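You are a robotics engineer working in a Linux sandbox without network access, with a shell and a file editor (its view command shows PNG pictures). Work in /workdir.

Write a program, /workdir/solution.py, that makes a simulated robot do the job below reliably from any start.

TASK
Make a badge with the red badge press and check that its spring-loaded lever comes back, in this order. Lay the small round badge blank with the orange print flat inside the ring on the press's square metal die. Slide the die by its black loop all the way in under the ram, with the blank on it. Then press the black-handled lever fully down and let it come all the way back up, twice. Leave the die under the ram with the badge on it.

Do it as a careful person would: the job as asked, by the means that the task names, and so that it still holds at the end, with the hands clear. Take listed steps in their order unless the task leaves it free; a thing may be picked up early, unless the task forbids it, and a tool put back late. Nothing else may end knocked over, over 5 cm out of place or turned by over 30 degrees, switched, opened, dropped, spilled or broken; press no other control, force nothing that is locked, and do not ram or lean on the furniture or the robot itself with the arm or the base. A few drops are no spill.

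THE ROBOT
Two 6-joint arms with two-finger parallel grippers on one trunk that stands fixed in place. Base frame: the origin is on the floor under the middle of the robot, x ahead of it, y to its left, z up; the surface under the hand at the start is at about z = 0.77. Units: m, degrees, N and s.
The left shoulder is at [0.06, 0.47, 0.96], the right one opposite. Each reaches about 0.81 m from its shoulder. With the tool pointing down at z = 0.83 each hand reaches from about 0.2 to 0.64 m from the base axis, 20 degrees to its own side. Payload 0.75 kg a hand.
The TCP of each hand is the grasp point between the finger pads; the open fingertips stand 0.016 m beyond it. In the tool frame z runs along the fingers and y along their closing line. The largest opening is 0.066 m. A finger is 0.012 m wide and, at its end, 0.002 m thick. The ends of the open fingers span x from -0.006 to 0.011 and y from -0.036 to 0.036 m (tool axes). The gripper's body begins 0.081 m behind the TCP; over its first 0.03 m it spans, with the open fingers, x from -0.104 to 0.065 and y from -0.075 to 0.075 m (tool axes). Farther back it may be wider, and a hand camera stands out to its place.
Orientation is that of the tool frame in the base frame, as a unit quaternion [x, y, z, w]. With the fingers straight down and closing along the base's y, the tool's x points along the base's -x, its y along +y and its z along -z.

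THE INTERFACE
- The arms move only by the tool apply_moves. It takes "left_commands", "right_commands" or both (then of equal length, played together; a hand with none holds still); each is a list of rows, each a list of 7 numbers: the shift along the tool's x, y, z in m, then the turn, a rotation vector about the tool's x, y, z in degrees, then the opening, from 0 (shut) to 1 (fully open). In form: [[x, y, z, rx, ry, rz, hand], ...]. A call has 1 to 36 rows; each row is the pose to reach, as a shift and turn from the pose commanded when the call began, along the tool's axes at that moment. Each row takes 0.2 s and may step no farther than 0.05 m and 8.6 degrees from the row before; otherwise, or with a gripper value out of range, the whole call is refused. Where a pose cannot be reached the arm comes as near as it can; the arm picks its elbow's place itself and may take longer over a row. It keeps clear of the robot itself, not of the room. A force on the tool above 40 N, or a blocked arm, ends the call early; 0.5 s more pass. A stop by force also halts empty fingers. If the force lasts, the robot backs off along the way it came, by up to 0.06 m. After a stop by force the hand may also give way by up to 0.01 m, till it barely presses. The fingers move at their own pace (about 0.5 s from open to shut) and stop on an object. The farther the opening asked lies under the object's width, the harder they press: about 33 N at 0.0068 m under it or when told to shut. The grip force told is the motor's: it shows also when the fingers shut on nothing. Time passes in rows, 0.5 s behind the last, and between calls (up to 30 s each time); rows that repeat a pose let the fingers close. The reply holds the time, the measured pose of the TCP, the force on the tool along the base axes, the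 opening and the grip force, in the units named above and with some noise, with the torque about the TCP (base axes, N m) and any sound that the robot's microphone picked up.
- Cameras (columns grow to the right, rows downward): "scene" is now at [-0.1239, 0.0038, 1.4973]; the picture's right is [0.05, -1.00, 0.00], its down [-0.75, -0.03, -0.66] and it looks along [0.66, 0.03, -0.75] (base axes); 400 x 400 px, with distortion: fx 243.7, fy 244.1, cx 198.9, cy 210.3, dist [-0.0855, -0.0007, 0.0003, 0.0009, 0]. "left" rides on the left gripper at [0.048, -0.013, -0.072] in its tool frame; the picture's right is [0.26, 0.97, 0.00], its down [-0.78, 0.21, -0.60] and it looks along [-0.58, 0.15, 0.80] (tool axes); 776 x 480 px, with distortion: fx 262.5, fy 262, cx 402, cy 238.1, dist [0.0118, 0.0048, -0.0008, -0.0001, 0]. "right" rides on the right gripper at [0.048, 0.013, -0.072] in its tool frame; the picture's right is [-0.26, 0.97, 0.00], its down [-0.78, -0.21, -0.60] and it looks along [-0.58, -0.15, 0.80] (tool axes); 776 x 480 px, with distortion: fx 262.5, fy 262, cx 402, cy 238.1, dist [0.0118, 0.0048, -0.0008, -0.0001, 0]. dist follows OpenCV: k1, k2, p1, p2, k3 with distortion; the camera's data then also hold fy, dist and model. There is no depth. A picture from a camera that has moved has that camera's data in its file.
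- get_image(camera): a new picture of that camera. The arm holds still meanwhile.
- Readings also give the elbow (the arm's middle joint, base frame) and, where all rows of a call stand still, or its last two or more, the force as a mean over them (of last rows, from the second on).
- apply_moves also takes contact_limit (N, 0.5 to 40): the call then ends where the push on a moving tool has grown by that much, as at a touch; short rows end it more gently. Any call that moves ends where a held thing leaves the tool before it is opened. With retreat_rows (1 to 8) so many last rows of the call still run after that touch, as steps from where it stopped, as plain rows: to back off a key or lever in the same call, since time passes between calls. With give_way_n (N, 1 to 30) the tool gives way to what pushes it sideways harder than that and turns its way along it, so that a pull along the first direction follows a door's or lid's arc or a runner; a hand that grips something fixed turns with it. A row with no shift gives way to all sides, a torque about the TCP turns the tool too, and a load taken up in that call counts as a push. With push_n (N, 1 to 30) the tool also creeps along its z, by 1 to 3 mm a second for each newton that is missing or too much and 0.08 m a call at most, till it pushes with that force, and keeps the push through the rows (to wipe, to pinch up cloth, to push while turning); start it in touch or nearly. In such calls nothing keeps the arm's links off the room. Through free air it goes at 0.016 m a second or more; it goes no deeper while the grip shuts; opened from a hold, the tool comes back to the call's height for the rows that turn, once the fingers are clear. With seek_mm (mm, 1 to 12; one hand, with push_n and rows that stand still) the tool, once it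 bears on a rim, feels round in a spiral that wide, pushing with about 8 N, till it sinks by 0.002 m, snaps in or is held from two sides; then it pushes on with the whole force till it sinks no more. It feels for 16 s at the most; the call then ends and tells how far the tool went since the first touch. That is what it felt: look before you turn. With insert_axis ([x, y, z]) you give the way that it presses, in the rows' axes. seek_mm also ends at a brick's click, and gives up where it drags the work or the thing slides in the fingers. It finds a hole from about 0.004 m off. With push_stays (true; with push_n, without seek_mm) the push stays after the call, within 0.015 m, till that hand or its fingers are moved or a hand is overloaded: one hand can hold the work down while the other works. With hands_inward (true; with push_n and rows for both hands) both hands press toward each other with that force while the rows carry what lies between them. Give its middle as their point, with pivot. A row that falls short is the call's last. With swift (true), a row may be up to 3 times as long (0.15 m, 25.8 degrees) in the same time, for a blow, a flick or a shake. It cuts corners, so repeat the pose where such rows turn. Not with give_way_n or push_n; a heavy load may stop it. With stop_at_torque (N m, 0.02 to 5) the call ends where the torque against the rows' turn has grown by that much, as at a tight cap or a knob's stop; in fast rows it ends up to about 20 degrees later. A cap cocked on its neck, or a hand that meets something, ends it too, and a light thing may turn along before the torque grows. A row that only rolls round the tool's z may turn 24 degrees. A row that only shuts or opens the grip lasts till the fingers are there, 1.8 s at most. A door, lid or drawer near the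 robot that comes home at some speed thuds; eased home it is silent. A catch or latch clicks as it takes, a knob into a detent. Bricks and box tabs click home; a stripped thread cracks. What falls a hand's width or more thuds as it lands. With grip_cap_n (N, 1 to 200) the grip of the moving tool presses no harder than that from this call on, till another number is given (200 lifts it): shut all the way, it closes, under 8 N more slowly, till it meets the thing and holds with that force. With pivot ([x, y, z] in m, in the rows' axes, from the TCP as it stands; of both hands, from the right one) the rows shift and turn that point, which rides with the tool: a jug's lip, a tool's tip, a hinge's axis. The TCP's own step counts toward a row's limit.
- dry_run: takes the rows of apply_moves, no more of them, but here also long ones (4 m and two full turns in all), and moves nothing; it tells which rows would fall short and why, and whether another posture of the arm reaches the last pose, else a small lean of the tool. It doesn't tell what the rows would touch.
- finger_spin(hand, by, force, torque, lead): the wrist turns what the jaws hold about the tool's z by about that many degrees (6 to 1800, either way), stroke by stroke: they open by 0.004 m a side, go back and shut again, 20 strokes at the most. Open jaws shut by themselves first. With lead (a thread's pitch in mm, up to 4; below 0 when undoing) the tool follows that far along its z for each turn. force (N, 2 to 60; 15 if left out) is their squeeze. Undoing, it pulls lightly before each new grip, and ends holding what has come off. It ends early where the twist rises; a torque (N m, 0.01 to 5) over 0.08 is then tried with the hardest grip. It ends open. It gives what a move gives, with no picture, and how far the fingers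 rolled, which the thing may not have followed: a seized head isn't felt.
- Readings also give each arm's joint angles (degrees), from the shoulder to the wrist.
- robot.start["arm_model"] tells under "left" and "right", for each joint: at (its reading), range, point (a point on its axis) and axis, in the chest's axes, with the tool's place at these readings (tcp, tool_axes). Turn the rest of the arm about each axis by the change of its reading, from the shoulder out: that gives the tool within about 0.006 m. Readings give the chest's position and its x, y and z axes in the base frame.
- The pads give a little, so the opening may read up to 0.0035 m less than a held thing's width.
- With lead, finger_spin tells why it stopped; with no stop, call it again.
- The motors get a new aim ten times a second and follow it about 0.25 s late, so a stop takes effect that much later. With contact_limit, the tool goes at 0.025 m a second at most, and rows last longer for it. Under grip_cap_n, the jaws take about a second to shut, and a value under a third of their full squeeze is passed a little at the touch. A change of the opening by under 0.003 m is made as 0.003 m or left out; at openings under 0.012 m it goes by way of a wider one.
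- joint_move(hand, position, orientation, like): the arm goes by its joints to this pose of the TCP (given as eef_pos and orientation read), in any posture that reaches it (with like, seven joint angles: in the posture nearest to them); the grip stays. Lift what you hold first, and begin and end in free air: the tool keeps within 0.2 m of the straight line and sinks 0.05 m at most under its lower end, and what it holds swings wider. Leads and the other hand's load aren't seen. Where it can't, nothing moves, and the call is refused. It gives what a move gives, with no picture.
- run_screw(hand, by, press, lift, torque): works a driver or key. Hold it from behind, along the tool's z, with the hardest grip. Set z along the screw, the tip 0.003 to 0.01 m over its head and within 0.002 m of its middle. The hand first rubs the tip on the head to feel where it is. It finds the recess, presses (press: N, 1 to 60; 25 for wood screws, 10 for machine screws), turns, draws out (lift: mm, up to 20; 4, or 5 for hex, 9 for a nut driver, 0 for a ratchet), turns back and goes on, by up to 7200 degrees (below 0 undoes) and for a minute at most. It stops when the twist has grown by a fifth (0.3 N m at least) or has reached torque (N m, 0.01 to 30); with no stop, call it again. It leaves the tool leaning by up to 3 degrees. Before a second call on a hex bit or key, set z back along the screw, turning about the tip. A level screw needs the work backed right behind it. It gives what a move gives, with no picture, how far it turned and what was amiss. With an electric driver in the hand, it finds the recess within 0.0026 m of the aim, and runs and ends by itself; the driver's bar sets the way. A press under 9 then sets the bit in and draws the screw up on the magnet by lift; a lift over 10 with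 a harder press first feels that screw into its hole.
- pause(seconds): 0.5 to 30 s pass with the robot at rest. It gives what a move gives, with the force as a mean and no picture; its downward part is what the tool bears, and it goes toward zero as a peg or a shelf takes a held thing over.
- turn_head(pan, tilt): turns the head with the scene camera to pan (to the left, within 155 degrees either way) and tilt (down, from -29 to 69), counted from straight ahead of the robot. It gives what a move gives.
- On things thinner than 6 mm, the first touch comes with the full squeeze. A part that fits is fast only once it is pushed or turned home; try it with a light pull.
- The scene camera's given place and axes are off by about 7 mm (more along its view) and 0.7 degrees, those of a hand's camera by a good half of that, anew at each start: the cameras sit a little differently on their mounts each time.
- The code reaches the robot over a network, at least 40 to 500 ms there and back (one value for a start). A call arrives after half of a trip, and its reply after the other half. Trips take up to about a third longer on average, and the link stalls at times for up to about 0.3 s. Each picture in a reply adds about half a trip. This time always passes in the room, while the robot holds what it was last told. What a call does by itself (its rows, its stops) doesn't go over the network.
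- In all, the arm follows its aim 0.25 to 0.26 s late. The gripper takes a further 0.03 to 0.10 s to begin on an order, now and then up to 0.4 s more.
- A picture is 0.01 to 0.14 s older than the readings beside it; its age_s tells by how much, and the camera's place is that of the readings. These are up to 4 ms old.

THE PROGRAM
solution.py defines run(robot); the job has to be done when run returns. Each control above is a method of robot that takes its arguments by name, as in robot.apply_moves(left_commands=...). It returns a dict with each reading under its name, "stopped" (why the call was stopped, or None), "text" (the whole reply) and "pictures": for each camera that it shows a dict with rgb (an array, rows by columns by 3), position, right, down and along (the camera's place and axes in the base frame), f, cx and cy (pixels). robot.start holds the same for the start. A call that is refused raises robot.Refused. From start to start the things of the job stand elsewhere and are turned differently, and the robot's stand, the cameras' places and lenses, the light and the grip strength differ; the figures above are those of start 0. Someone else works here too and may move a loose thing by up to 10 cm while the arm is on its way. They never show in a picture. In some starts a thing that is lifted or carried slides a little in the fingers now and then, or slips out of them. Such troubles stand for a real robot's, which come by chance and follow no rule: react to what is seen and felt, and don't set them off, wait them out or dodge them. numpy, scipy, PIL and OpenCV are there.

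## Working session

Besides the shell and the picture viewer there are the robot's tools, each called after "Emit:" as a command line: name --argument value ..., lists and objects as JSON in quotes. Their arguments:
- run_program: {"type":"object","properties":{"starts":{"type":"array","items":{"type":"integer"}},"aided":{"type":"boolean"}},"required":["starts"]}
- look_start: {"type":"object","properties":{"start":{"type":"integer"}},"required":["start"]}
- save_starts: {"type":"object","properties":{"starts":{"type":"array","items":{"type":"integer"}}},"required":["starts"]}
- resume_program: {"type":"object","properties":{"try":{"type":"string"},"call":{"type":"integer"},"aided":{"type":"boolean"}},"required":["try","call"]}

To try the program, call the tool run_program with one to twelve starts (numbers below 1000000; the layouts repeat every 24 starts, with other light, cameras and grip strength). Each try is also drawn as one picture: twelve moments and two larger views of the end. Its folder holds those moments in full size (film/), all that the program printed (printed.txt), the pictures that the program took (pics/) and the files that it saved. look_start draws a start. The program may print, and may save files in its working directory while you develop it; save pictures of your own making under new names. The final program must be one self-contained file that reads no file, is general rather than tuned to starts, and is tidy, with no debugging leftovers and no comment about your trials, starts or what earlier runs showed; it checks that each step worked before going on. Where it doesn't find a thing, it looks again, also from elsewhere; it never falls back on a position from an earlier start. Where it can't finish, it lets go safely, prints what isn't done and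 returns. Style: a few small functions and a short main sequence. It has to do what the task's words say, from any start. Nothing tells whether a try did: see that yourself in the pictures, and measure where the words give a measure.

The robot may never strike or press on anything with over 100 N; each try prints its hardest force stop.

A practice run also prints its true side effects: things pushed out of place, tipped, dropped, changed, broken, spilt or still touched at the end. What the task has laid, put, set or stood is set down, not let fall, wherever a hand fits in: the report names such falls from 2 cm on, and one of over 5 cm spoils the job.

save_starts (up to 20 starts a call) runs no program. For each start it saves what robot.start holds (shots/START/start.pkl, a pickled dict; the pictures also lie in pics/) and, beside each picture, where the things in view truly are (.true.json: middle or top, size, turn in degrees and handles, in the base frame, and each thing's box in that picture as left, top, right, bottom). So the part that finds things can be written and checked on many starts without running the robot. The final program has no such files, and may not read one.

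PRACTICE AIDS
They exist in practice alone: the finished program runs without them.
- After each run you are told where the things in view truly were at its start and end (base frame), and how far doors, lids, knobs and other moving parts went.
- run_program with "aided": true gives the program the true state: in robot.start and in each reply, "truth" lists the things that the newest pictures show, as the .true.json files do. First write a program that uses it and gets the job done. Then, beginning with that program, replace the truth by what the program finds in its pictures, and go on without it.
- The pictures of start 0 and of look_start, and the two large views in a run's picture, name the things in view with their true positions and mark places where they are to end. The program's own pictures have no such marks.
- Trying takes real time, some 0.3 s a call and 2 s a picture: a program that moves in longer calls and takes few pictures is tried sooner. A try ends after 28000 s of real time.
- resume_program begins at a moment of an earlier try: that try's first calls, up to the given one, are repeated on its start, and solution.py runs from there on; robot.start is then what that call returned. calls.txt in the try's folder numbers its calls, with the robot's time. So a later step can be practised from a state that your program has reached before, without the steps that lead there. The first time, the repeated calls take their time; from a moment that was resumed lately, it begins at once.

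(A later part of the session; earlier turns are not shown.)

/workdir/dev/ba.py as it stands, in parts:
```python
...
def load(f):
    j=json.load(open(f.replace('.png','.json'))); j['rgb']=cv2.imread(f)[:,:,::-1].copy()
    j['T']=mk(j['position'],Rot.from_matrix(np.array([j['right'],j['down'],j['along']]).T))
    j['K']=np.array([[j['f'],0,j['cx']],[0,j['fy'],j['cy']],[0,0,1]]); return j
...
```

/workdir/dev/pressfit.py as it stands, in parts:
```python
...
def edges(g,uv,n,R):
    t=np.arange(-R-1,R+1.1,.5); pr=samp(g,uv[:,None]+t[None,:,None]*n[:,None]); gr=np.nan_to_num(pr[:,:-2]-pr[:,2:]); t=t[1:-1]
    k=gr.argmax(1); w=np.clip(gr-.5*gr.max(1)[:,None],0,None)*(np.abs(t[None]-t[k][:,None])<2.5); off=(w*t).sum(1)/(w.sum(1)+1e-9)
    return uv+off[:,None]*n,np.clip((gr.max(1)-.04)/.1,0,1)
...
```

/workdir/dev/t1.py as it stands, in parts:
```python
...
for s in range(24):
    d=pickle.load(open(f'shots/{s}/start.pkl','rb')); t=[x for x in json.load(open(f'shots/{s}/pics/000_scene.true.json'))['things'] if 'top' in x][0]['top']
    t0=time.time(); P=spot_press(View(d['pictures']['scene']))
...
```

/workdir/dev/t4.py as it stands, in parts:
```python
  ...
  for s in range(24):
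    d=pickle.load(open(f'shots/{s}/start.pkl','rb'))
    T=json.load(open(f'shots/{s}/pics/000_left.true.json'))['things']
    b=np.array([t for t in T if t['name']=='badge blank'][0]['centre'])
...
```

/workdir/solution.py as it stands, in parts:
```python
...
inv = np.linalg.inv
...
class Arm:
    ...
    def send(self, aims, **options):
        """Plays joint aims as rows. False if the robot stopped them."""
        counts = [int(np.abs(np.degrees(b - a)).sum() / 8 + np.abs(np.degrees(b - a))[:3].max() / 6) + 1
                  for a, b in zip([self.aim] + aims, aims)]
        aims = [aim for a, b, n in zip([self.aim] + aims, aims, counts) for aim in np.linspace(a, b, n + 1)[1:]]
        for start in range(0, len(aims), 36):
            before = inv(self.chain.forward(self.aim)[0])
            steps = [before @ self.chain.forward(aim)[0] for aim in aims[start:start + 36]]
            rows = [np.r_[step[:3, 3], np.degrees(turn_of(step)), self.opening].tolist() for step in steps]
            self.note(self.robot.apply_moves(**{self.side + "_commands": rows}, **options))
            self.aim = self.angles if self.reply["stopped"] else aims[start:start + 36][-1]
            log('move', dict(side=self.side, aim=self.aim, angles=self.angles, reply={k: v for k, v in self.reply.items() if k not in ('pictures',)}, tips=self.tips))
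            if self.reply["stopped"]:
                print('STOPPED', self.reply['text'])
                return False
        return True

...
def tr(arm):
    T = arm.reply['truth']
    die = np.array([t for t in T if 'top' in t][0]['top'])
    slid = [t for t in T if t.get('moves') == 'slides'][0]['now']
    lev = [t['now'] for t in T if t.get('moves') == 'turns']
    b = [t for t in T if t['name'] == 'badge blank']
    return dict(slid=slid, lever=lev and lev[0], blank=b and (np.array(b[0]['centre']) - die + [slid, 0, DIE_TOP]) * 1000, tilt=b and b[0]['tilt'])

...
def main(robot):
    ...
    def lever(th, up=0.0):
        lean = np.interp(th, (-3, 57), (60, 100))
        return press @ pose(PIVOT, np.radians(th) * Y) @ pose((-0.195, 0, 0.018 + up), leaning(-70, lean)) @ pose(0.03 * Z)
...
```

```bash
cd /workdir; cat > dev/main.py <<'E'
"""Makes a badge with the left hand: blank into the ring, die under the ram, lever down and up twice."""
import itertools

import cv2
import numpy as np
from numpy.linalg import inv, norm
from scipy.ndimage import map_coordinates
from scipy.spatial.transform import Rotation

X, Y, Z = np.eye(3)
TABLE = 0.77
SHOULDER = np.array([0.06, 0.47, 0.96])
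GAP = 0.066
TIP = np.array([0.003, 0.0, 0.016])  # the middle between the fingers' ends, from the TCP

# The press in its own frame: origin on the table under the middle of the drawn-out die, x along the slide.
BASE = ((-0.0695, -0.0541, 0.0060), (0.1797, 0.0541, 0.020))
POSTS = [((0.1365, y, 0.045), (0.1755, y + 0.013, 0.100)) for y in (-0.0278, 0.0148)]
BOLTS = [(x, y, 0.0232) for x in (-0.058, 0.167) for y in (-0.0454, 0.0454)]
DIE_HALF, DIE_TOP, DIE_TRAVEL = 0.035, 0.036, 0.095
RING_FLOOR, RING_TOP = 0.038, 0.043
LOOP = np.array([-0.063, 0.0, 0.028])
PIVOT = np.array([0.155, 0.0, 0.110])
LEVER_UP = 57  # degrees above level; the ram meets the blank when the lever is level
HANDLE, HANDLE_RADIUS = (0.145, 0.22), 0.013
BLANK_RADIUS, PRINT_RADIUS, BLANK_HEIGHT = 0.019, 0.018, 0.007


class Trouble(Exception):
    """A step that could not be done."""


# Poses

def unit(v):
    return v / norm(v, axis=-1, keepdims=True)


def pose(position=(0, 0, 0), turn=(0, 0, 0)):
    """4x4 pose from a position and a rotation matrix or vector."""
    result = np.eye(4)
    result[:3, :3] = turn if np.ndim(turn) == 2 else Rotation.from_rotvec(turn).as_matrix()
    result[:3, 3] = position
    return result


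def apply(frame, points):
    return np.asarray(points) @ frame[:3, :3].T + frame[:3, 3]


def turn_of(frame):
    return Rotation.from_matrix(frame[:3, :3]).as_rotvec()


def between(start, goal, step):
    """Evenly spaced poses that lead from start to goal."""
    shift, turn = goal[:3, 3] - start[:3, 3], turn_of(inv(start) @ goal)
    count = int(max(norm(shift) / step, norm(turn) / 0.1)) + 1
    return [pose(s * shift) @ start @ pose(turn=s * turn) for s in np.arange(1, count + 1) / count]


def leaning(heading, lean, roll=180):
    """Hand axes with the fingers leaning from straight down toward a heading; at roll 180 the camera is on top."""
    return Rotation.from_euler("ZYZ", [heading, 180 - lean, roll], degrees=True).as_matrix()


def from_above(point, lean=34):
    """The pose at a point in which the camera looks down on the fingertips and the wrist has room to roll."""
    x, y, _ = point - SHOULDER
    return pose(point, leaning(np.degrees(np.arctan2(y, x)) - 15, lean))


def at_loop(press, slid, above=0.0):
    """The pose that has the loop's front bar between the fingertips, with the hand tipped away from the ram."""
    return press @ pose(LOOP + slid * X, -np.radians(22) * Y) @ pose((0, -0.002, above - 0.001), leaning(-90, 38))


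def lever_frame(press, angle):
    return press @ pose(PIVOT, np.radians(angle) * Y)


def at_handle(press, angle):
    """The pose in which the open fingers straddle the handle and the upper one bears on it."""
    lean = np.interp(angle, (0, LEVER_UP), (65, 105))
    return lever_frame(press, angle) @ pose((-0.19, 0, -0.023), leaning(-82, lean, -90)) @ pose(0.028 * Z)


# Outlines: rows of (point, direction along the edge, direction in which the image's value falls)

def line(start, end, outward, count):
    start, end = np.array(start, float), np.array(end, float)
    return [(start + (end - start) * s, unit(end - start), outward) for s in np.linspace(0.08, 0.92, count)]


def circle(centre, radius, count, sign=1):
    spokes = [np.array([np.cos(a), np.sin(a), 0]) for a in np.arange(count) * 2 * np.pi / count]
    return [(centre + radius * s, np.cross(Z, s), sign * s) for s in spokes]


def box_outline(box, eye, counts):
    """The edges that bound a box as seen from the eye, with so many points on those along x, y and z."""
    rows = []
    for axis, *sides in itertools.product(range(3), (0, 1), (0, 1)):
        start, end, outward = np.array(box[0]), np.array(box[1]), np.zeros(3)
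        for other, side in zip(np.delete(range(3), axis), sides):
            start[other] = end[other] = box[side][other]
            outward[other] = 2 * side - 1
        if np.sum(outward * (eye - start) > 0) == 1:
            rows += line(start, end, outward, counts[axis])
    return rows


def press_outline(eye):
    return (box_outline(BASE, eye, (36, 14, 0))
            + [row for post in POSTS for row in box_outline(post, eye, (0, 0, 8))]
            + [row for bolt in BOLTS for row in circle(bolt, 0.0045, 8, -1)])


def die_outline():
    corners = DIE_HALF * np.array([X + Y, Y - X, -X - Y, X - Y, X + Y]) + DIE_TOP * Z
    return [row for a, b in zip(corners, corners[1:]) for row in line(a, b, -(a + b) * (X + Y), 14)]


def handle_outline(eye):
    across = unit(np.cross(X, eye))
    return [row for side in (across, -across)
            for row in line(*(HANDLE_RADIUS * side - r * X for r in HANDLE), side, 15)]


def finger_outline():
    """The edges of both open fingers' ends, in the tool's frame."""
    rows = []
    for side in (1, -1):
        near, far = (np.array([x, side * GAP / 2, TIP[2]]) for x in (0.0078, -0.0018))
        back = near + side * 0.0026 * Y
        rows += line(back, back + 0.025 * np.array([0.213, side * 0.401, -1]), X, 12)
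        rows += line(near, far, Z, 8)
        rows += line(far, far + 0.04 * np.array([-0.351, side * 0.094, -1]), -X, 14)
    return rows


# Pictures

class View:
    """An undistorted picture with colours relative to the tabletop's, and its camera's place as read."""

    def __init__(self, picture):
        self.focal = np.array([picture["f"], picture.get("fy", picture["f"])])
        self.centre = np.array([picture["cx"], picture["cy"]])
        axes = np.column_stack([picture[axis] for axis in ("right", "down", "along")])
        self.place = pose(picture["position"], Rotation.from_matrix(axes).as_rotvec())
        lens = np.vstack([np.column_stack([np.diag(self.focal), self.centre]), Z])
        rgb = cv2.undistort(np.ascontiguousarray(picture["rgb"]), lens, np.array(picture.get("dist", [0] * 5), float))
        rgb = cv2.GaussianBlur(rgb.astype(np.float32), (0, 0), 0.7)
        yellow = rgb[..., 1] - rgb[..., 2] / 2
        r, g, b = np.moveaxis(rgb / np.median(rgb[yellow >= np.percentile(yellow, 85)], axis=0), -1, 0)
        black = cv2.dilate(((r < 0.36) & (r - g < 0.06)).astype(np.uint8), np.ones((3, 3)))
        self.dark, self.green, self.red = 1 - r, g.copy(), np.where(black, np.nan, r - g)
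        self.orange = np.minimum(r - g, g - b + 0.1) / (r + 0.1)

    def pixels(self, points):
        """Pixels of points given in the camera's frame."""
        return points[..., :2] / np.maximum(points[..., 2:], 1e-3) * self.focal + self.centre

    def project(self, frame, outline):
        """An outline's points in the camera's frame, their pixels and their normals in the picture."""
        points, along, outward = (np.array(column, float) for column in zip(*outline))
        pixels = self.pixels(apply(frame, points))
        normals = unit(self.pixels(apply(frame, points + 1e-4 * along)) - pixels)[:, ::-1] * (1, -1)
        outward = self.pixels(apply(frame, points + 1e-4 * outward)) - pixels
        return apply(frame, points), pixels, normals * np.sign(np.sum(normals * outward, 1, keepdims=True))

    def plan(self, image, height, half, step):
        """The image laid on a level square over the table, and the places of its cells in the base frame."""
        axis = np.arange(-half, half + step / 2, step)
        places = np.stack(np.meshgrid(0.6 + axis, axis, [TABLE + height], indexing="ij"), -1)[:, :, 0]
        pixels = self.pixels(apply(inv(self.place), places)).astype(np.float32)
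        return np.nan_to_num(cv2.remap(image, pixels, None, cv2.INTER_LINEAR)), places


def sample(image, pixels):
    return map_coordinates(image, [pixels[..., 1], pixels[..., 0]], order=1, cval=np.nan)


def contrast(image, pixels, normals):
    """How clearly the image falls across an outline: each point counts from -1 to 1."""
    fall = sample(image, pixels - 3 * normals) - sample(image, pixels + 3 * normals)
    return np.nansum(np.clip(fall / 0.2, -1, 1), axis=-1)


def nearest_edges(image, pixels, normals, reach):
    """The steepest fall of the image along each normal, and how much to trust it."""
    steps = np.arange(-reach - 1, reach + 1.1, 0.5)
    profile = sample(image, pixels[:, None] + steps[:, None] * normals[:, None])
    fall, steps = np.nan_to_num(profile[:, :-2] - profile[:, 2:]), steps[1:-1]
    peak = fall.max(1)
    share = np.clip(fall - peak[:, None] / 2, 0, None) * (np.abs(steps - steps[fall.argmax(1), None]) < 2.5)
    return pixels + (share @ steps / (share.sum(1) + 1e-9))[:, None] * normals, np.clip((peak - 0.02) / 0.04, 0, 1)


def fit(view, image, outline, guess, spread, search, about=None):
    """Lays an outline on the image's edges. Gives its frame in the camera's, and how many points met an edge.

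    spread: how far the guess may be off, as three shifts and three turns of the frame `about` (else its own).
    search: the same in pixels."""
    about = guess if about is None else about
    prior = np.diag(np.maximum(spread, 1e-5) ** -2.0)

    def moved(x):
        return about @ pose(x[:3], x[3:]) @ inv(about) @ guess

    def solve(x, points, targets, normals, weights):
        local, here = apply(inv(moved(x)), points), view.pixels(points)
        slopes = np.column_stack([np.sum((view.pixels(apply(moved(x + d), local)) - here) * normals, 1) / 1e-5
                                  for d in 1e-5 * np.eye(6)])
        misses = np.sum((targets - here) * normals, 1)
        return x + np.linalg.solve(slopes.T * weights @ slopes + prior, slopes.T * weights @ misses - prior @ x)

    points, pixels, normals = view.project(guess, outline)
    shifts = np.array(list(itertools.product(range(-search, search + 1, 2), repeat=2)))
    targets = pixels + shifts[contrast(image, pixels + shifts[:, None], normals).argmax()]
    x = solve(np.zeros(6), points, targets, normals, 0.05 * np.isfinite(sample(image, targets)))
    for reach in (8, 8, 6, 5, 4, 3, 2, 2, 2):
        points, pixels, normals = view.project(moved(x), outline)
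        targets, trust = nearest_edges(image, pixels, normals, min(reach, search))
        misses = norm(targets - pixels, axis=1)
        x = solve(x, points, targets, normals, trust / (1 + (3 * misses / reach) ** 2) / reach)
    return moved(x), np.sum(trust * (misses < 1))


def clearest(view, image, outline, frames):
    """Which of the frames puts the outline best on the image."""
    return int(np.argmax([contrast(image, *view.project(frame, outline)[1:]) for frame in frames]))


def spot_press(view):
    """The press's frame from afar, or None."""
    red, places = view.plan(view.red, BASE[1][2], 0.6, 0.004)
    cells = np.stack(np.meshgrid(*[np.arange(-40, 41) * 0.004] * 2, indexing="ij"), -1)
    middle, found = np.mean(BASE, 0) * X + BASE[1][2] * Z, []
    for yaw in np.radians(np.arange(-60, 61, 5)):
        x, y = np.moveaxis(cells @ pose(turn=yaw * Z)[:2, :2] + middle[:2], -1, 0)
        base = (BASE[0][0] < x) & (x < BASE[1][0]) & (abs(y) < BASE[1][1])
        shape = base & (np.maximum(abs(x - 0.01), abs(y)) > DIE_HALF)
        scores = cv2.matchTemplate(np.clip(red, 0, 0.25), shape.astype(np.float32), cv2.TM_CCOEFF_NORMED)
        _, score, _, (column, row) = cv2.minMaxLoc(scores)
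        found.append((score, pose(places[row + 40, column + 40], yaw * Z) @ pose(-middle)))
    score, press = max(found, key=lambda item: item[0])
    if score < 0.5:
        return None
    guess = inv(view.place) @ press
    outline = press_outline(inv(guess)[:3, 3]) + die_outline()
    return view.place @ fit(view, view.red, outline, guess, (0.01, 0.01, 0, 0, 0, 0.1), 2)[0]


def spot_blank(view):
    """The place of a reddish spot of the blank's size on the bare table, from afar, or None."""
    green, places = view.plan(view.green, BLANK_HEIGHT, 0.5, 0.002)
    red, _ = view.plan(view.red, BLANK_HEIGHT, 0.5, 0.002)
    radii = np.hypot(*np.meshgrid(*[np.arange(-15, 16) * 0.002] * 2))
    disc, around = radii < BLANK_RADIUS - 0.002, abs(radii - BLANK_RADIUS - 0.007) < 0.003

    def mean(image, area):
        return cv2.filter2D(image, -1, area / area.sum())

    unevenness = np.sqrt(np.abs(mean(green ** 2, around) - mean(green, around) ** 2))
    scores = mean(green - red, around) - mean(green - red, disc) - 3 * unevenness
    scores *= (mean(red, disc) > 0.03) & (norm(places - SHOULDER, axis=-1) < 0.8)
    return places.reshape(-1, 3)[scores.argmax()] if scores.max() > 0.08 else None


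# The arm

class Chain:
    """The arm's kinematics."""
    JOINTS = [0, 1, 3, 4, 5, 6]

    def __init__(self, start):
        model, chest = start["arm_model"]["left"], np.array(start["chest position"])
        self.rest = np.radians(model["at"])[self.JOINTS]
        self.points = np.array(model["point"])[self.JOINTS] + chest
        self.axes = unit(np.array(model["axis"])[self.JOINTS])
        self.tool = pose(model["tcp"] + chest, Rotation.from_matrix(np.transpose(model["tool_axes"])).as_rotvec())

    def forward(self, angles):
        """The tool's pose, and how it changes with each joint."""
        frame, joints = np.eye(4), []
        for point, axis, angle in zip(self.points, self.axes, angles - self.rest):
            joints.append((apply(frame, point), frame[:3, :3] @ axis))
            frame = frame @ pose(point, axis * angle) @ pose(-point)
        frame = frame @ self.tool
        return frame, np.column_stack([np.r_[np.cross(axis, frame[:3, 3] - point), axis] for point, axis in joints])

    def inverse(self, goal, angles):
        """The joint angles for a pose that lie nearest to the given ones."""
        for _ in range(50):
            frame, slopes = self.forward(angles)
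            miss = np.r_[goal[:3, 3] - frame[:3, 3], turn_of(goal @ inv(frame))]
            if np.abs(miss).max() < 1e-6:
                return angles
            step = np.linalg.solve(slopes.T @ slopes + 1e-6 * np.eye(6), slopes.T @ miss)
            angles = angles + step * min(1, 0.3 / np.abs(step).max())
        raise Trouble("a place is out of reach")


class Arm:
    """Takes the left fingertips to true poses, allowing for joint friction and for what the readings get wrong."""

    def __init__(self, robot):
        self.robot, self.chain = robot, Chain(robot.start)
        # How far each joint has to be aimed ahead of its goal, while its angle falls and while it rises.
        self.lead = np.radians([[-0.2, -2.2, -0.55, -0.25, -0.4, -0.2], [0.2, -0.35, 0.0, 0.1, 0.25, 0.25]])
        self.turn_error, self.shift_error = np.eye(4), np.zeros(3)
        self.opening, self.mount = 1.0, None
        self.note(robot.start)
        self.aim = self.angles

    def note(self, reply):
        tool = pose(reply["left_eef_pos"], Rotation.from_quat(reply["left_orientation"]).as_rotvec())
        self.read = tool @ pose(TIP)
        self.angles = self.chain.inverse(tool, np.radians(reply["left_joint angles"])[Chain.JOINTS])
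        self.gap = reply["left_finger_gap"]

    @property
    def tips(self):
        """The true pose of the middle between the fingers' ends."""
        return pose(self.read[:3, 3] + self.shift_error, (self.turn_error @ self.read)[:3, :3])

    @property
    def camera(self):
        return self.tips @ self.mount

    def correct(self, camera):
        """Takes in where the hand's camera truly is."""
        tips = camera @ inv(self.mount)
        self.turn_error = pose(turn=tips[:3, :3] @ self.read[:3, :3].T)
        self.shift_error = tips[:3, 3] - self.read[:3, 3]

    def as_read(self, tips):
        """The TCP's reading when the fingertips are truly at that pose."""
        return pose(tips[:3, 3] - self.shift_error, (inv(self.turn_error) @ tips)[:3, :3]) @ pose(-TIP)

    def send(self, aims, **options):
        """Plays joint aims as rows, with more rows between those that lie far apart."""
        aims = [aim for a, b in zip([self.aim] + aims, aims)
                for aim in np.linspace(a, b, int(np.abs(b - a) @ (17, 17, 12, 7.5, 7.5, 7.5)) + 2)[1:]]
        for part in (aims[start:start + 36] for start in range(0, len(aims), 36)):
            before = inv(self.chain.forward(self.aim)[0])
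            steps = [before @ self.chain.forward(aim)[0] for aim in part]
            rows = [np.r_[step[:3, 3], np.degrees(turn_of(step)), self.opening].tolist() for step in steps]
            reply = self.robot.apply_moves(left_commands=rows, **options)
            self.note(reply)
            self.aim = self.angles if reply["stopped"] else part[-1]
            if reply["stopped"]:
                raise Trouble(f"the arm was stopped ({reply['stopped']})")

    def follow(self, path, learn=False):
        """Goes along close poses. What is left of the way at the end of a free move teaches the joints' lead."""
        aims, first, angles, turned = [self.aim], self.angles, self.angles, self.angles
        rising, joints, least = np.zeros(6, int), range(6), np.radians(0.08)
        for tips in path:
            angles = self.chain.inverse(self.as_read(tips), angles)
            going = np.abs(angles - turned) > least
            rising, turned = np.where(going, angles > turned, rising), np.where(going, angles, turned)
            aims.append(np.where(going, angles + self.lead[rising, joints], aims[-1]))
        self.send(aims[1:])
        if learn:
            left = np.clip((angles - self.angles) / 2, -0.005, 0.005)
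            self.lead[rising, joints] += left * (np.abs(angles - first) > least)

    def move(self, *goals, step=0.02, learn=True):
        """Goes through poses in straight lines."""
        self.follow([tips for leg in zip((self.tips,) + goals, goals) for tips in between(*leg, step)], learn)

    def settle(self, goal, within=0.0015):
        for _ in range(6):
            if norm(goal[:3, 3] - self.tips[:3, 3]) > within:
                self.move(goal, step=0.01)

    def rise(self, height):
        """Goes straight up, if need be, to that height over the table."""
        if self.tips[2, 3] < TABLE + height - 0.005:
            self.move(pose((TABLE + height - self.tips[2, 3]) * Z) @ self.tips, step=0.01, learn=False)

    def swing(self, goal):
        """Goes by the joints through free air, into the posture with the elbow up and the camera on top."""
        tool = self.as_read(goal)
        self.aim = self.chain.inverse(tool, np.radians((45, 25, 75, 10, 45, 160)))
        reply = self.robot.joint_move(hand="left", position=tool[:3, 3].tolist(),
                                      orientation=Rotation.from_matrix(tool[:3, :3]).as_quat().tolist(),
                                      like=np.insert(np.degrees(self.aim), 2, 0).tolist())
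        self.note(reply)
        if reply["stopped"]:
            self.aim = self.angles

    def grip(self, gap, **options):
        self.opening = gap / GAP
        self.send([self.aim] * (2 if gap else 4), **options)

    def look(self):
        return take_view(self.robot, "left")

    def calibrate(self):
        """Finds how the camera sits on the hand, from the open fingers in its picture."""
        view = self.look()
        given = inv(view.place) @ self.read @ pose(-TIP)
        fits = [fit(view, view.dark, finger_outline(), pose(depth * Z) @ given,
                    (0.005, 0.005, 0.008, 0.004, 0.004, 0.004), 36, np.eye(4)) for depth in (-0.008, 0, 0.008)]
        tool, count = max(fits, key=lambda item: item[1])
        self.mount = inv(tool @ pose(TIP))
        return count > 50


# Finding things

def take_view(robot, camera):
    return View(robot.get_image(camera=camera)["pictures"][camera])


def far_views(robot):
    """Pictures from each camera, then from the head turned other ways."""
    for camera in ("scene", "left", "right"):
        yield take_view(robot, camera)
    for pan in (30, -30, 0):
        robot.turn_head(pan=pan, tilt=50)
        yield take_view(robot, "scene")


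def find_press(robot):
    for press in map(spot_press, far_views(robot)):
        if press is not None:
            return press
    raise Trouble("the press was not found")


def sight(arm, press, view, search=30):
    """Corrects the hand's pose by the press in its picture. False if the press doesn't show well enough."""
    guess = inv(arm.camera) @ press
    outline = press_outline(inv(guess)[:3, 3])
    found, count = fit(view, view.red, outline, guess, (0.02,) * 3 + (0.06,) * 3, search, np.eye(4))
    if count >= 45:
        arm.correct(press @ inv(found))
    return count >= 45


def see_die(arm, press, view):
    """Where the die is, as its shift in the press's frame."""
    if sight(arm, press, view):
        seen = inv(arm.camera) @ press
        frames = [seen @ pose(slid * X) for slid in np.linspace(0, DIE_TRAVEL, 50)]
        guess = frames[clearest(view, view.red, die_outline(), frames)]
        found, count = fit(view, view.red, die_outline(), guess, (0.005, 0.002, 0.001, 0, 0, 0), 6)
        if count >= 14:
            return (inv(seen) @ found)[:3, 3]
    raise Trouble("the die was not seen")


def see_blank(arm, view, guesses, search):
    """The middle of the blank's print, if it shows near one of the guesses, else None."""
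    fits = [fit(view, view.orange, circle(np.zeros(3), PRINT_RADIUS, 40), inv(arm.camera) @ pose(guess),
                (0.05, 0.05, 0.02, 0, 0, 0), search) for guess in guesses]
    found, count = max(fits, key=lambda item: item[1])
    return (arm.camera @ found)[:3, 3] if count >= 20 else None


def look_for_blank(arm):
    """The blank, if it lies in sight below the hand, on the table or on the press."""
    x, y, _ = arm.camera[:3, 3]
    return see_blank(arm, arm.look(), [(x, y, TABLE + z + BLANK_HEIGHT) for z in (0, BASE[1][2], RING_FLOOR)], 160)


def lookout(press):
    return from_above(apply(press, (-0.03, 0.10, 0.16)))


def hover(arm, press, place, height):
    """The pose over a place from which to take the blank: leaning more if it is far, square to the press if near."""
    x, y, z = apply(inv(press), place)
    if abs(y) < 0.088 and (x > 0.04 or z < DIE_TOP):
        return press @ pose((x, y, z + height), leaning(-85, 38))
    return from_above(place + height * Z, 34 if norm((place - SHOULDER)[:2]) < 0.68 else 41)


def find_blank(arm, press):
    """Looks below the hand, then closely at what the far views suggest, then over the press and the table."""
    def places():
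        arm.move(lookout(press))
        yield from (place for place in map(spot_blank, far_views(arm.robot)) if place is not None)
        yield from apply(press, [(0, 0.04, DIE_TOP), (0.12, 0.13, 0), (0.12, 0.27, 0), (0, 0.27, 0), (0, 0.13, 0)])

    blank = look_for_blank(arm)
    for place in places() if blank is None else ():
        if apply(inv(press), place)[1] > 0.03:
            arm.move(hover(arm, press, place, 0.08))
            blank = look_for_blank(arm)
            if blank is not None:
                break
    if blank is None:
        raise Trouble("the blank was not found")
    return blank


def ring_offset(arm, press):
    """How far the die is slid in, and how far the blank's print is from where it lies when flat in the ring."""
    view = arm.look()
    die = see_die(arm, press, view)
    home = apply(press, die + (RING_FLOOR + BLANK_HEIGHT) * Z)
    blank = see_blank(arm, view, [home, home + 0.012 * Z], 40)
    if blank is None:
        raise Trouble("the blank was not seen at the die")
    return die[0], blank - home


# The steps

def pick_up(arm, press, blank):
    """Closes in on the blank, looking again at each stop, and takes it by its rim."""
    arm.grip(0.056)
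    height = 0.07
    for _ in range(6):
        arm.settle(hover(arm, press, blank, height), height / 10)
        before, blank = blank, look_for_blank(arm)
        if blank is None:
            raise Trouble("the blank is no longer where it was")
        moved = norm((blank - before)[:2])
        if height < 0.07 and moved < 0.004:
            break
        height = 0.015 if moved < 0.03 else 0.07
        arm.rise(blank[2] - TABLE + height)
    arm.settle(hover(arm, press, blank, 0.015))
    on_die = blank[2] > TABLE + DIE_TOP
    arm.move(hover(arm, press, blank, TABLE + RING_TOP + 0.003 - blank[2] if on_die else -0.003), step=0.006, learn=False)
    arm.grip(0, grip_cap_n=15)
    if abs(arm.gap - 2 * BLANK_RADIUS) > 0.005:
        raise Trouble("the fingers missed the blank")


def set_in_ring(arm, press):
    """Carries the blank round the ram, lines it up with the ring and lets go just over the ring's floor."""
    release = TABLE + RING_TOP + 0.004
    x, y, _ = apply(inv(press), arm.tips[:3, 3])
    lean = np.degrees(np.arccos(-arm.tips[2, 2]))
    way = [(x, max(y, 0.1)), (0, max(y, 0.1)), (0, 0)] if x > 0.04 else [(0, 0)]
    arm.rise(0.065)
    arm.move(*(from_above(apply(press, (x, y, 0.065)), lean) for x, y in way))
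    for _ in range(8):
        _, offset = ring_offset(arm, press)
        tips = arm.tips
        low, off = tips[2, 3] < release + 0.004, norm(offset[:2])
        if low and off < 0.002:
            break
        goal = from_above(np.r_[(tips[:3, 3] - offset)[:2], release], lean)
        if off < 0.0015 and tips[2, 3] < release + 0.014:
            arm.move(goal, step=0.004, learn=False)
        else:
            arm.settle(pose(0.010 * Z) @ goal, 0.0012)
    arm.move(goal, step=0.004, learn=False) if not low else None
    arm.grip(0.05)


def lay_blank(arm, press):
    pick_up(arm, press, find_blank(arm, press))
    set_in_ring(arm, press)
    arm.rise(0.085)
    _, offset = ring_offset(arm, press)
    if norm(offset[:2]) > 0.0035 or abs(offset[2]) > 0.005:
        raise Trouble("the blank is not flat in the ring")


def check_die(arm, press):
    """Looks under the ram from the side: is the die all the way in, with the blank in its ring?"""
    arm.move(press @ pose((0.05, 0.07, 0.10), leaning(-70, 38)))
    slid, offset = ring_offset(arm, press)
    if norm(offset[:2]) > 0.006:
        raise Trouble("the blank has left the ring")
    return slid > DIE_TRAVEL - 0.003


def slide_die(arm, press):
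    arm.grip(0.026)
    arm.move(at_loop(press, 0, 0.06))
    slid = see_die(arm, press, arm.look())[0]
    arm.move(at_loop(press, slid, 0.02))
    slid = see_die(arm, press, arm.look())[0]
    arm.settle(at_loop(press, slid, 0.018), 0.002)
    arm.move(at_loop(press, slid), step=0.006, learn=False)
    arm.grip(0, grip_cap_n=10)
    if not 0.005 < arm.gap < 0.015:
        raise Trouble("the fingers missed the loop")
    arm.move(at_loop(press, DIE_TRAVEL + 0.007), step=0.006, learn=False)
    arm.grip(0.026)
    arm.move(at_loop(press, DIE_TRAVEL, 0.03), at_loop(press, 0.05, 0.06), step=0.01)
    if not check_die(arm, press):
        raise Trouble("the die is not all the way in")


def beside_handle(press):
    return at_handle(press, LEVER_UP + 6) @ pose(-0.09 * Z)


def see_lever(arm, press):
    """The lever's angle, seen from beside its handle."""
    arm.move(beside_handle(press) @ pose(0.07 * X))
    view = arm.look()
    sight(arm, press, view)
    angles = np.arange(0, LEVER_UP + 10, 0.5)
    frames = [inv(arm.camera) @ lever_frame(press, angle) for angle in angles]
    outline = handle_outline(inv(frames[-20])[:3, 3])
    return angles[clearest(view, view.dark, outline, frames)]


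def hand_angle(arm, press):
    """The angle at which the upper finger holds the lever."""
    x, _, z = apply(inv(press) @ arm.tips, -0.028 * Z) - PIVOT
    return np.degrees(np.arctan2(z, -x) + np.arctan2(0.023, 0.19))


def work_lever(arm, press):
    """Presses the handle down until it goes no farther, then eases it up and lets the spring finish."""
    def arc(start, end):
        arm.follow([at_handle(press, angle) for angle in np.linspace(start, end, int(abs(end - start) / 3) + 2)[1:]])

    top = LEVER_UP + 6
    arm.move(beside_handle(press), at_handle(press, top))
    arc(top, 2)
    reached = [hand_angle(arm, press)]
    for aim in np.arange(2, -16, -2.5):
        arc(aim, aim - 2.5)
        reached.append(hand_angle(arm, press))
        down = len(reached) > 2 and reached[-3] - reached[-1] < 1.5 and reached[-1] < 5
        if down:
            break
    arc(aim - 2.5, top)
    arm.move(beside_handle(press))
    if not down:
        raise Trouble("the lever did not go fully down")
    if see_lever(arm, press) < LEVER_UP - 4:
        raise Trouble("the lever did not come back up")


def run(robot):
    arm = Arm(robot)
    arm.calibrate()
    press = find_press(robot)
    arm.swing(lookout(press))
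    sight(arm, press, arm.look(), 60)
    lay_blank(arm, press)
    slide_die(arm, press)
    arm.grip(GAP)
    see_lever(arm, press)
    work_lever(arm, press)
    work_lever(arm, press)
    check_die(arm, press)
    arm.move(lookout(press))
E
cat > dev/dbg.py <<'E'


# ---- development wrapper ----
import pickle, functools
np.set_printoptions(precision=1, suppress=True, linewidth=220)
LOG = []; ST = dict(reply=None, press=None, arm=None)
def tr():
    T = (ST['reply'] or {}).get('truth')
    if not T or not [t for t in T if 'top' in t]: return ''
    die = np.array([t for t in T if 'top' in t][0]['top'])
    slid = [t for t in T if t.get('moves') == 'slides'][0]['now']
    lev = [t['now'] for t in T if t.get('moves') == 'turns']
    b = [t for t in T if t['name'] == 'badge blank']
    return f"TRUE slid {slid*1000:.1f} lever {lev and lev[0]} blank {b and (np.array(b[0]['centre']) - die + [slid, 0, DIE_TOP]) * 1000} tilt {b and b[0]['tilt']}"
def loc(p):
    return None if p is None else (apply(inv(ST['press']), p) * 1000 if ST['press'] is not None else p * 1000)
_note = Arm.note
def note(self, reply):
    ST['reply'] = reply; ST['arm'] = self; _note(self, reply)
    print(f"   t {reply['time_s']:.0f} tips {loc(self.tips[:3, 3])} gap {self.gap*1000:.1f} F {np.array(reply['left_ft_force']).round()} {tr()}", reply.get('stopped') or '')
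Arm.note = note
_fit = fit; CNT = []
def fit(*a, **k):
    r = _fit(*a, **k); CNT.append(round(r[1])); return r
def take_view(robot, camera):
    r = robot.get_image(camera=camera); arm = ST['arm']
    LOG.append(('look', dict(camera=camera, picture=r['pictures'][camera], truth=r.get('truth'), read=arm.read, tips=arm.tips, mount=arm.mount, gap=arm.gap, press=ST['press'])))
    print(f' look #{len(LOG)-1} {camera}')
    return View(r['pictures'][camera])
def wrap(name, fmt):
    f = globals()[name]
    def g(*a, **k):
        n = len(CNT); old = ST['arm'].tips
        if fmt is None: print('==', name)
        r = f(*a, **k)
        if fmt is not None: print(' ', name, CNT[n:], fmt(r, old))
        return r
    globals()[name] = g
def _p(r, old):
    if r is not None: ST['press'] = r
    return None if r is None else (r[:3, 3] * 1000, np.degrees(turn_of(r)))
wrap('spot_press', _p)
wrap('spot_blank', lambda r, o: loc(r))
wrap('see_blank', lambda r, o: loc(r))
wrap('sight', lambda r, o: f"{r} jump {(ST['arm'].tips - o)[:3, 3] * 1000} tips {loc(ST['arm'].tips[:3, 3])} turn {np.degrees(turn_of(ST['arm'].turn_error))}")
wrap('see_die', lambda r, o: r * 1000)
wrap('ring_offset', lambda r, o: r[1] * 1000)
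wrap('see_lever', lambda r, o: r)
wrap('hand_angle', lambda r, o: round(r, 1))
for n in ('pick_up', 'set_in_ring', 'find_blank', 'slide_die', 'work_lever', 'check_die'): wrap(n, None)
_run = run
def run(robot):
    try: _run(robot)
    finally: pickle.dump(LOG, open('log.pkl', 'wb'))
E
cat dev/main.py dev/dbg.py > solution.py
cat > dev/t9.py <<'E'
import sys,pickle,json; sys.path.insert(0,'dev')
src=open('dev/main.py').read().replace("return places.reshape(-1, 3)[scores.argmax()] if scores.max() > 0.08 else None","return scores,places")
exec(src); np.set_printoptions(precision=2,suppress=True,linewidth=200)
for s in range(24):
    d=pickle.load(open(f'shots/{s}/start.pkl','rb'))
    T=json.load(open(f'shots/{s}/pics/000_left.true.json'))['things']
    b=np.array([t for t in T if t['name']=='badge blank'][0]['centre']); o=f'{s:2d}'
    for c in ('scene','left','right'):
        sc,P=spot_blank(View(d['pictures'][c])); near=norm((P-b)[...,:2],axis=-1)<(0.04 if c=='scene' else 0.1)
        j=np.unravel_index((sc*~near).argmax(),sc.shape)
        o+=f' | {c} {sc[near].max():.2f}/{sc[j]:.2f} {P[j][:2]}'
    p=[spot_press(View(d['pictures'][c])) for c in ('scene','left','right')]
    print(o,[None if q is None else (q[:2,3].round(3).tolist(),round(float(np.degrees(turn_of(q)[2])),1)) for q in p])
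E
python dev/t9.py
```

```text
 0 | scene 0.23/-0.00 [ 0.1 -0.5] | left 0.27/0.00 [0.83 0.35] | right -0.00/-0.00 [ 0.1 -0.5] [([0.456, 0.011], 0.2), ([0.856, 0.364], 0.3), ([0.743, 0.292], -35.0)]
 1 | scene 0.25/-0.00 [ 0.1 -0.5] | left 0.24/-0.00 [ 0.1 -0.5] | right -0.00/0.06 [0.61 0.04] [([0.451, 0.044], 0.8), ([0.955, -0.39], -35.3), ([0.733, 0.26], -0.0)]
 2 | scene 0.03/-0.00 [ 0.1 -0.5] | left -0.00/-0.00 [ 0.1 -0.5] | right -0.00/-0.00 [ 0.1 -0.5] [([0.477, 0.006], 0.3), ([0.461, -0.015], 3.1), ([0.996, 0.2], 37.9)]
 3 | scene 0.27/-0.00 [ 0.1 -0.5] | left 0.19/-0.00 [ 0.1 -0.5] | right -0.00/-0.00 [ 0.1 -0.5] [([0.47, 0.003], -0.5), ([0.491, 0.02], -1.9), ([0.456, 0.018], 3.0)]
 4 | scene 0.26/-0.00 [ 0.1 -0.5] | left 0.20/-0.00 [ 0.1 -0.5] | right -0.00/-0.00 [ 0.1 -0.5] [([0.221, -0.256], 60.0), ([0.475, 0.051], 2.1), ([0.472, 0.026], -2.0)]
 5 | scene 0.28/-0.00 [ 0.1 -0.5] | left 0.31/-0.00 [ 0.1 -0.5] | right -0.00/-0.00 [ 0.1 -0.5] [([0.472, 0.049], 0.6), ([0.995, -0.402], -35.7), ([0.461, -0.021], -1.1)]
 6 | scene 0.27/-0.00 [ 0.1 -0.5] | left 0.19/-0.00 [ 0.1 -0.5] | right -0.00/-0.00 [ 0.1 -0.5] [([0.525, 0.003], 0.3), ([0.521, 0.014], 1.4), ([0.96, 0.195], 37.5)]
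 7 | scene 0.25/-0.00 [ 0.1 -0.5] | left 0.22/-0.00 [ 0.1 -0.5] | right -0.00/-0.00 [ 0.1 -0.5] [([0.53, -0.053], -0.6), ([0.539, -0.031], 1.5), ([0.534, -0.05], 1.4)]
 8 | scene 0.14/-0.00 [ 0.1 -0.5] | left -0.00/-0.00 [ 0.1 -0.5] | right -0.00/0.00 [0.4  0.21] [([0.492, -0.01], -0.3), ([0.899, 0.396], 0.6), ([0.47, -0.014], 1.7)]
 9 | scene 0.23/0.00 [0.61 0.08] | left 0.26/-0.00 [ 0.1 -0.5] | right -0.00/0.04 [ 0.58 -0.  ] [([0.46, 0.058], -0.4), None, ([0.772, 0.232], -60.0)]
10 | scene 0.21/-0.00 [ 0.1 -0.5] | left 0.18/-0.00 [ 0.1 -0.5] | right -0.00/-0.00 [ 0.1 -0.5] [([0.454, 0.001], -0.7), ([0.468, 0.013], 1.9), ([0.505, -0.03], -2.5)]
11 | scene 0.21/-0.00 [ 0.1 -0.5] | left 0.19/-0.00 [ 0.1 -0.5] | right -0.00/-0.00 [ 0.1 -0.5] [([0.519, 0.014], 0.2), ([0.523, 0.019], 3.2), ([0.539, -0.026], -1.5)]
12 | scene 0.23/-0.00 [ 0.1 -0.5] | left 0.21/-0.00 [ 0.1 -0.5] | right -0.00/0.00 [ 0.56 -0.05] [([0.462, 0.007], 0.0), ([0.473, 0.019], 0.9), ([0.936, 0.085], 34.4)]
13 | scene 0.23/0.01 [0.34 0.5 ] | left 0.21/-0.00 [ 0.1 -0.5] | right -0.00/-0.00 [ 0.1 -0.5] [([0.477, 0.042], -0.4), ([0.476, 0.051], 3.6), ([0.63, 0.247], -40.0)]
14 | scene 0.22/-0.00 [ 0.1 -0.5] | left 0.12/-0.00 [ 0.1 -0.5] | right -0.00/-0.00 [ 0.1 -0.5] [([0.48, -0.002], 0.3), ([0.993, -0.379], -35.0), ([0.462, 0.009], 4.0)]
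15 | scene 0.22/-0.00 [ 0.1 -0.5] | left 0.31/-0.00 [ 0.1 -0.5] | right -0.00/-0.00 [ 0.1 -0.5] [([0.469, -0.002], -0.2), ([0.46, 0.04], 5.2), ([0.877, -0.01], 49.8)]
16 | scene 0.14/-0.00 [ 0.1 -0.5] | left 0.11/-0.00 [ 0.1 -0.5] | right -0.00/-0.00 [ 0.1 -0.5] [([0.463, 0.002], 0.3), ([0.94, -0.256], -60.0), ([0.475, -0.022], 3.0)]
17 | scene 0.18/-0.00 [ 0.1 -0.5] | left 0.27/-0.00 [ 0.1 -0.5] | right -0.00/0.07 [0.59 0.02] [([0.481, -0.004], -0.3), ([0.889, 0.332], 0.2), ([0.836, 0.24], -60.0)]
18 | scene 0.23/-0.00 [ 0.1 -0.5] | left 0.25/-0.00 [ 0.1 -0.5] | right -0.00/-0.00 [ 0.1 -0.5] [([0.492, 0.015], 0.0), ([0.992, -0.38], -33.1), ([0.853, 0.076], 43.5)]
19 | scene 0.16/0.00 [ 0.1 -0.5] | left 0.14/-0.00 [ 0.1 -0.5] | right -0.00/-0.00 [ 0.1 -0.5] [([0.533, -0.005], -0.6), ([0.545, -0.02], -1.4), ([0.997, 0.193], 36.4)]
20 | scene 0.20/-0.00 [ 0.1 -0.5] | left 0.19/-0.00 [ 0.1 -0.5] | right -0.00/0.02 [0.57 0.04] [([0.461, 0.049], 0.8), ([0.476, 0.037], 1.0), ([0.698, 0.251], -40.0)]
21 | scene 0.24/-0.00 [ 0.1 -0.5] | left 0.18/-0.00 [ 0.1 -0.5] | right -0.00/-0.00 [ 0.1 -0.5] [([0.475, 0.019], 0.1), ([0.501, -0.017], 2.1), ([0.984, 0.124], -60.0)]
22 | scene 0.22/-0.00 [ 0.1 -0.5] | left 0.24/-0.00 [ 0.1 -0.5] | right -0.00/0.02 [ 0.58 -0.02] [([0.504, -0.001], -0.5), ([0.976, 0.416], 0.5), ([0.409, -0.055], 1.5)]
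23 | scene 0.23/0.00 [0.49 0.5 ] | left 0.25/-0.00 [ 0.1 -0.5] | right -0.00/-0.00 [ 0.1 -0.5] [([0.469, 0.055], 0.2), ([0.985, -0.391], -34.5), ([0.404, 0.03], -1.4)]
```

```bash
cd /workdir; python - <<'E'
s=open('dev/main.py').read()
a=s.index("        scores = cv2.matchTemplate(np.clip(red"); b=s.index("def spot_blank")
s=s[:a]+'''        misses = cv2.matchTemplate(np.clip(red / 0.25, 0, 1), shape.astype(np.float32), cv2.TM_SQDIFF) / shape.sum()
        miss, _, (column, row), _ = cv2.minMaxLoc(misses)
        found.append((miss, pose(places[row + 40, column + 40], yaw * Z) @ pose(-middle)))
    miss, press = min(found, key=lambda item: item[0])
    guess = inv(view.place) @ press
    outline = press_outline(inv(guess)[:3, 3]) + die_outline()
    press, count = fit(view, view.red, outline, guess, (0.01, 0.01, 0, 0, 0, 0.1), 2)
    return view.place @ press if miss < 0.8 and count > 60 else None


'''+s[b:]
open('dev/main.py','w').write(s)
E
cat > dev/t9.py <<'E'
import sys,pickle,json; sys.path.insert(0,'dev')
src=open('dev/main.py').read().replace("return view.place @ press if miss < 0.8 and count > 60 else None","return view.place @ press,miss,count")
exec(src); np.set_printoptions(precision=0,suppress=True,linewidth=200)
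for s in range(24):
    d=pickle.load(open(f'shots/{s}/start.pkl','rb'))
    T=json.load(open(f'shots/{s}/pics/000_scene.true.json'))['things']
    b=np.array([t for t in T if 'top' in t][0]['top']); o=f'{s:2d}'
    for c in ('scene','left','right'):
        q,m,n=spot_press(View(d['pictures'][c]))
        o+=f' | {c} miss {m:.2f} n {n:3.0f} err {(q[:2,3]-b[:2])*1000} {np.degrees(turn_of(q)[2]):.1f}'
    print(o)
E
python dev/t9.py
```

```text
 0 | scene miss 0.21 n 183 err [-14.  11.] 0.2 | left miss 0.63 n   1 err [386. 364.] 0.3 | right miss 0.62 n  56 err [58. -1.] -4.9
 1 | scene miss 0.21 n 187 err [-19.  -6.] 0.8 | left miss 0.51 n   3 err [ 485. -440.] -35.3 | right miss 0.50 n  34 err [-42.  -2.] -1.6
 2 | scene miss 0.20 n 184 err [7. 6.] 0.3 | left miss 0.39 n 101 err [ -9. -15.] 3.1 | right miss 0.53 n  10 err [526. 200.] 37.9
 3 | scene miss 0.23 n 167 err [-0.  3.] -0.5 | left miss 0.36 n  83 err [21. 20.] -1.9 | right miss 0.50 n  95 err [-14.  18.] 3.0
 4 | scene miss 0.24 n 172 err [ 9. -7.] 0.1 | left miss 0.56 n  91 err [5. 1.] 2.1 | right miss 0.31 n  98 err [  2. -24.] -2.0
 5 | scene miss 0.22 n 187 err [ 2. -1.] 0.6 | left miss 0.66 n   0 err [383. 374.] 0.3 | right miss 0.45 n  22 err [ -9. -71.] -1.1
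 6 | scene miss 0.23 n 186 err [5. 3.] 0.3 | left miss 0.29 n 127 err [ 1. 14.] 1.4 | right miss 0.59 n   8 err [451. 204.] 37.5
 7 | scene miss 0.29 n 163 err [10. -3.] -0.6 | left miss 0.43 n  88 err [19. 19.] 1.5 | right miss 0.29 n 127 err [14.  0.] 1.4
 8 | scene miss 0.26 n 189 err [ 22. -10.] -0.3 | left miss 0.66 n   3 err [429. 388.] 0.3 | right miss 0.39 n 109 err [ -0. -14.] 1.9
 9 | scene miss 0.21 n 176 err [-10.   8.] -0.4 | left miss 0.68 n   0 err [397.  60.] -15.0 | right miss 0.43 n  22 err [-69. -54.] 0.6
10 | scene miss 0.20 n 178 err [-16.   1.] -0.7 | left miss 0.41 n  95 err [-2. 13.] 1.9 | right miss 0.32 n 103 err [ 35. -30.] -2.5
11 | scene miss 0.22 n 170 err [-1. 14.] 0.2 | left miss 0.35 n 118 err [ 3. 19.] 3.2 | right miss 0.30 n 112 err [ 19. -26.] -1.5
12 | scene miss 0.21 n 191 err [-8.  7.] 0.0 | left miss 0.31 n  98 err [ 3. 19.] 0.9 | right miss 0.59 n  28 err [-58. -25.] -3.9
13 | scene miss 0.22 n 187 err [ 7. -8.] -0.4 | left miss 0.44 n 120 err [6. 1.] 3.6 | right miss 0.54 n  10 err [-111.  -79.] -3.6
14 | scene miss 0.19 n 183 err [10. -2.] 0.3 | left miss 0.67 n   1 err [ 520. -385.] -32.0 | right miss 0.32 n 102 err [-8.  9.] 4.0
15 | scene miss 0.22 n 184 err [-1. -2.] -0.2 | left miss 0.34 n  82 err [-10.  40.] 5.2 | right miss 0.62 n   8 err [-64.  17.] -0.9
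16 | scene miss 0.22 n 176 err [-7.  2.] 0.3 | left miss 0.65 n   0 err [326.  39.] -20.0 | right miss 0.34 n  69 err [  5. -22.] 3.0
17 | scene miss 0.28 n 176 err [11. -4.] -0.3 | left miss 0.62 n  29 err [116.  41.] -25.5 | right miss 0.52 n  85 err [-7.  7.] 0.7
18 | scene miss 0.22 n 188 err [22. 15.] 0.0 | left miss 0.62 n   2 err [ 522. -380.] -33.1 | right miss 0.59 n   2 err [387.  77.] 43.2
19 | scene miss 0.23 n 168 err [13. -5.] -0.6 | left miss 0.44 n  67 err [ 25. -20.] -1.4 | right miss 0.54 n   2 err [477. 193.] 36.4
20 | scene miss 0.22 n 187 err [-9. -1.] 0.8 | left miss 0.56 n  85 err [  6. -13.] 1.0 | right miss 0.56 n  20 err [-78.  -6.] 3.9
21 | scene miss 0.23 n 188 err [ 5. 19.] 0.1 | left miss 0.40 n  78 err [ 31. -17.] 2.1 | right miss 0.57 n  74 err [ 2. 38.] 0.3
22 | scene miss 0.21 n 173 err [-16.  -1.] -0.5 | left miss 0.62 n   2 err [456. 416.] 0.5 | right miss 0.52 n  22 err [-111.  -55.] 1.5
23 | scene miss 0.23 n 188 err [-1.  5.] 0.2 | left miss 0.52 n   2 err [ 515. -441.] -34.5 | right miss 0.55 n  20 err [-66. -20.] -1.4
```

```bash
cd /workdir; sed -i 's/if miss < 0.8 and count > 60 else None/if count > 65 else None/; s/    miss, press = min(found, key=lambda item: item\[0\])/    _, press = min(found, key=lambda item: item[0])/' dev/main.py; cat dev/main.py dev/dbg.py > solution.py; python -c "import solution"
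```

```text
(no output)
```

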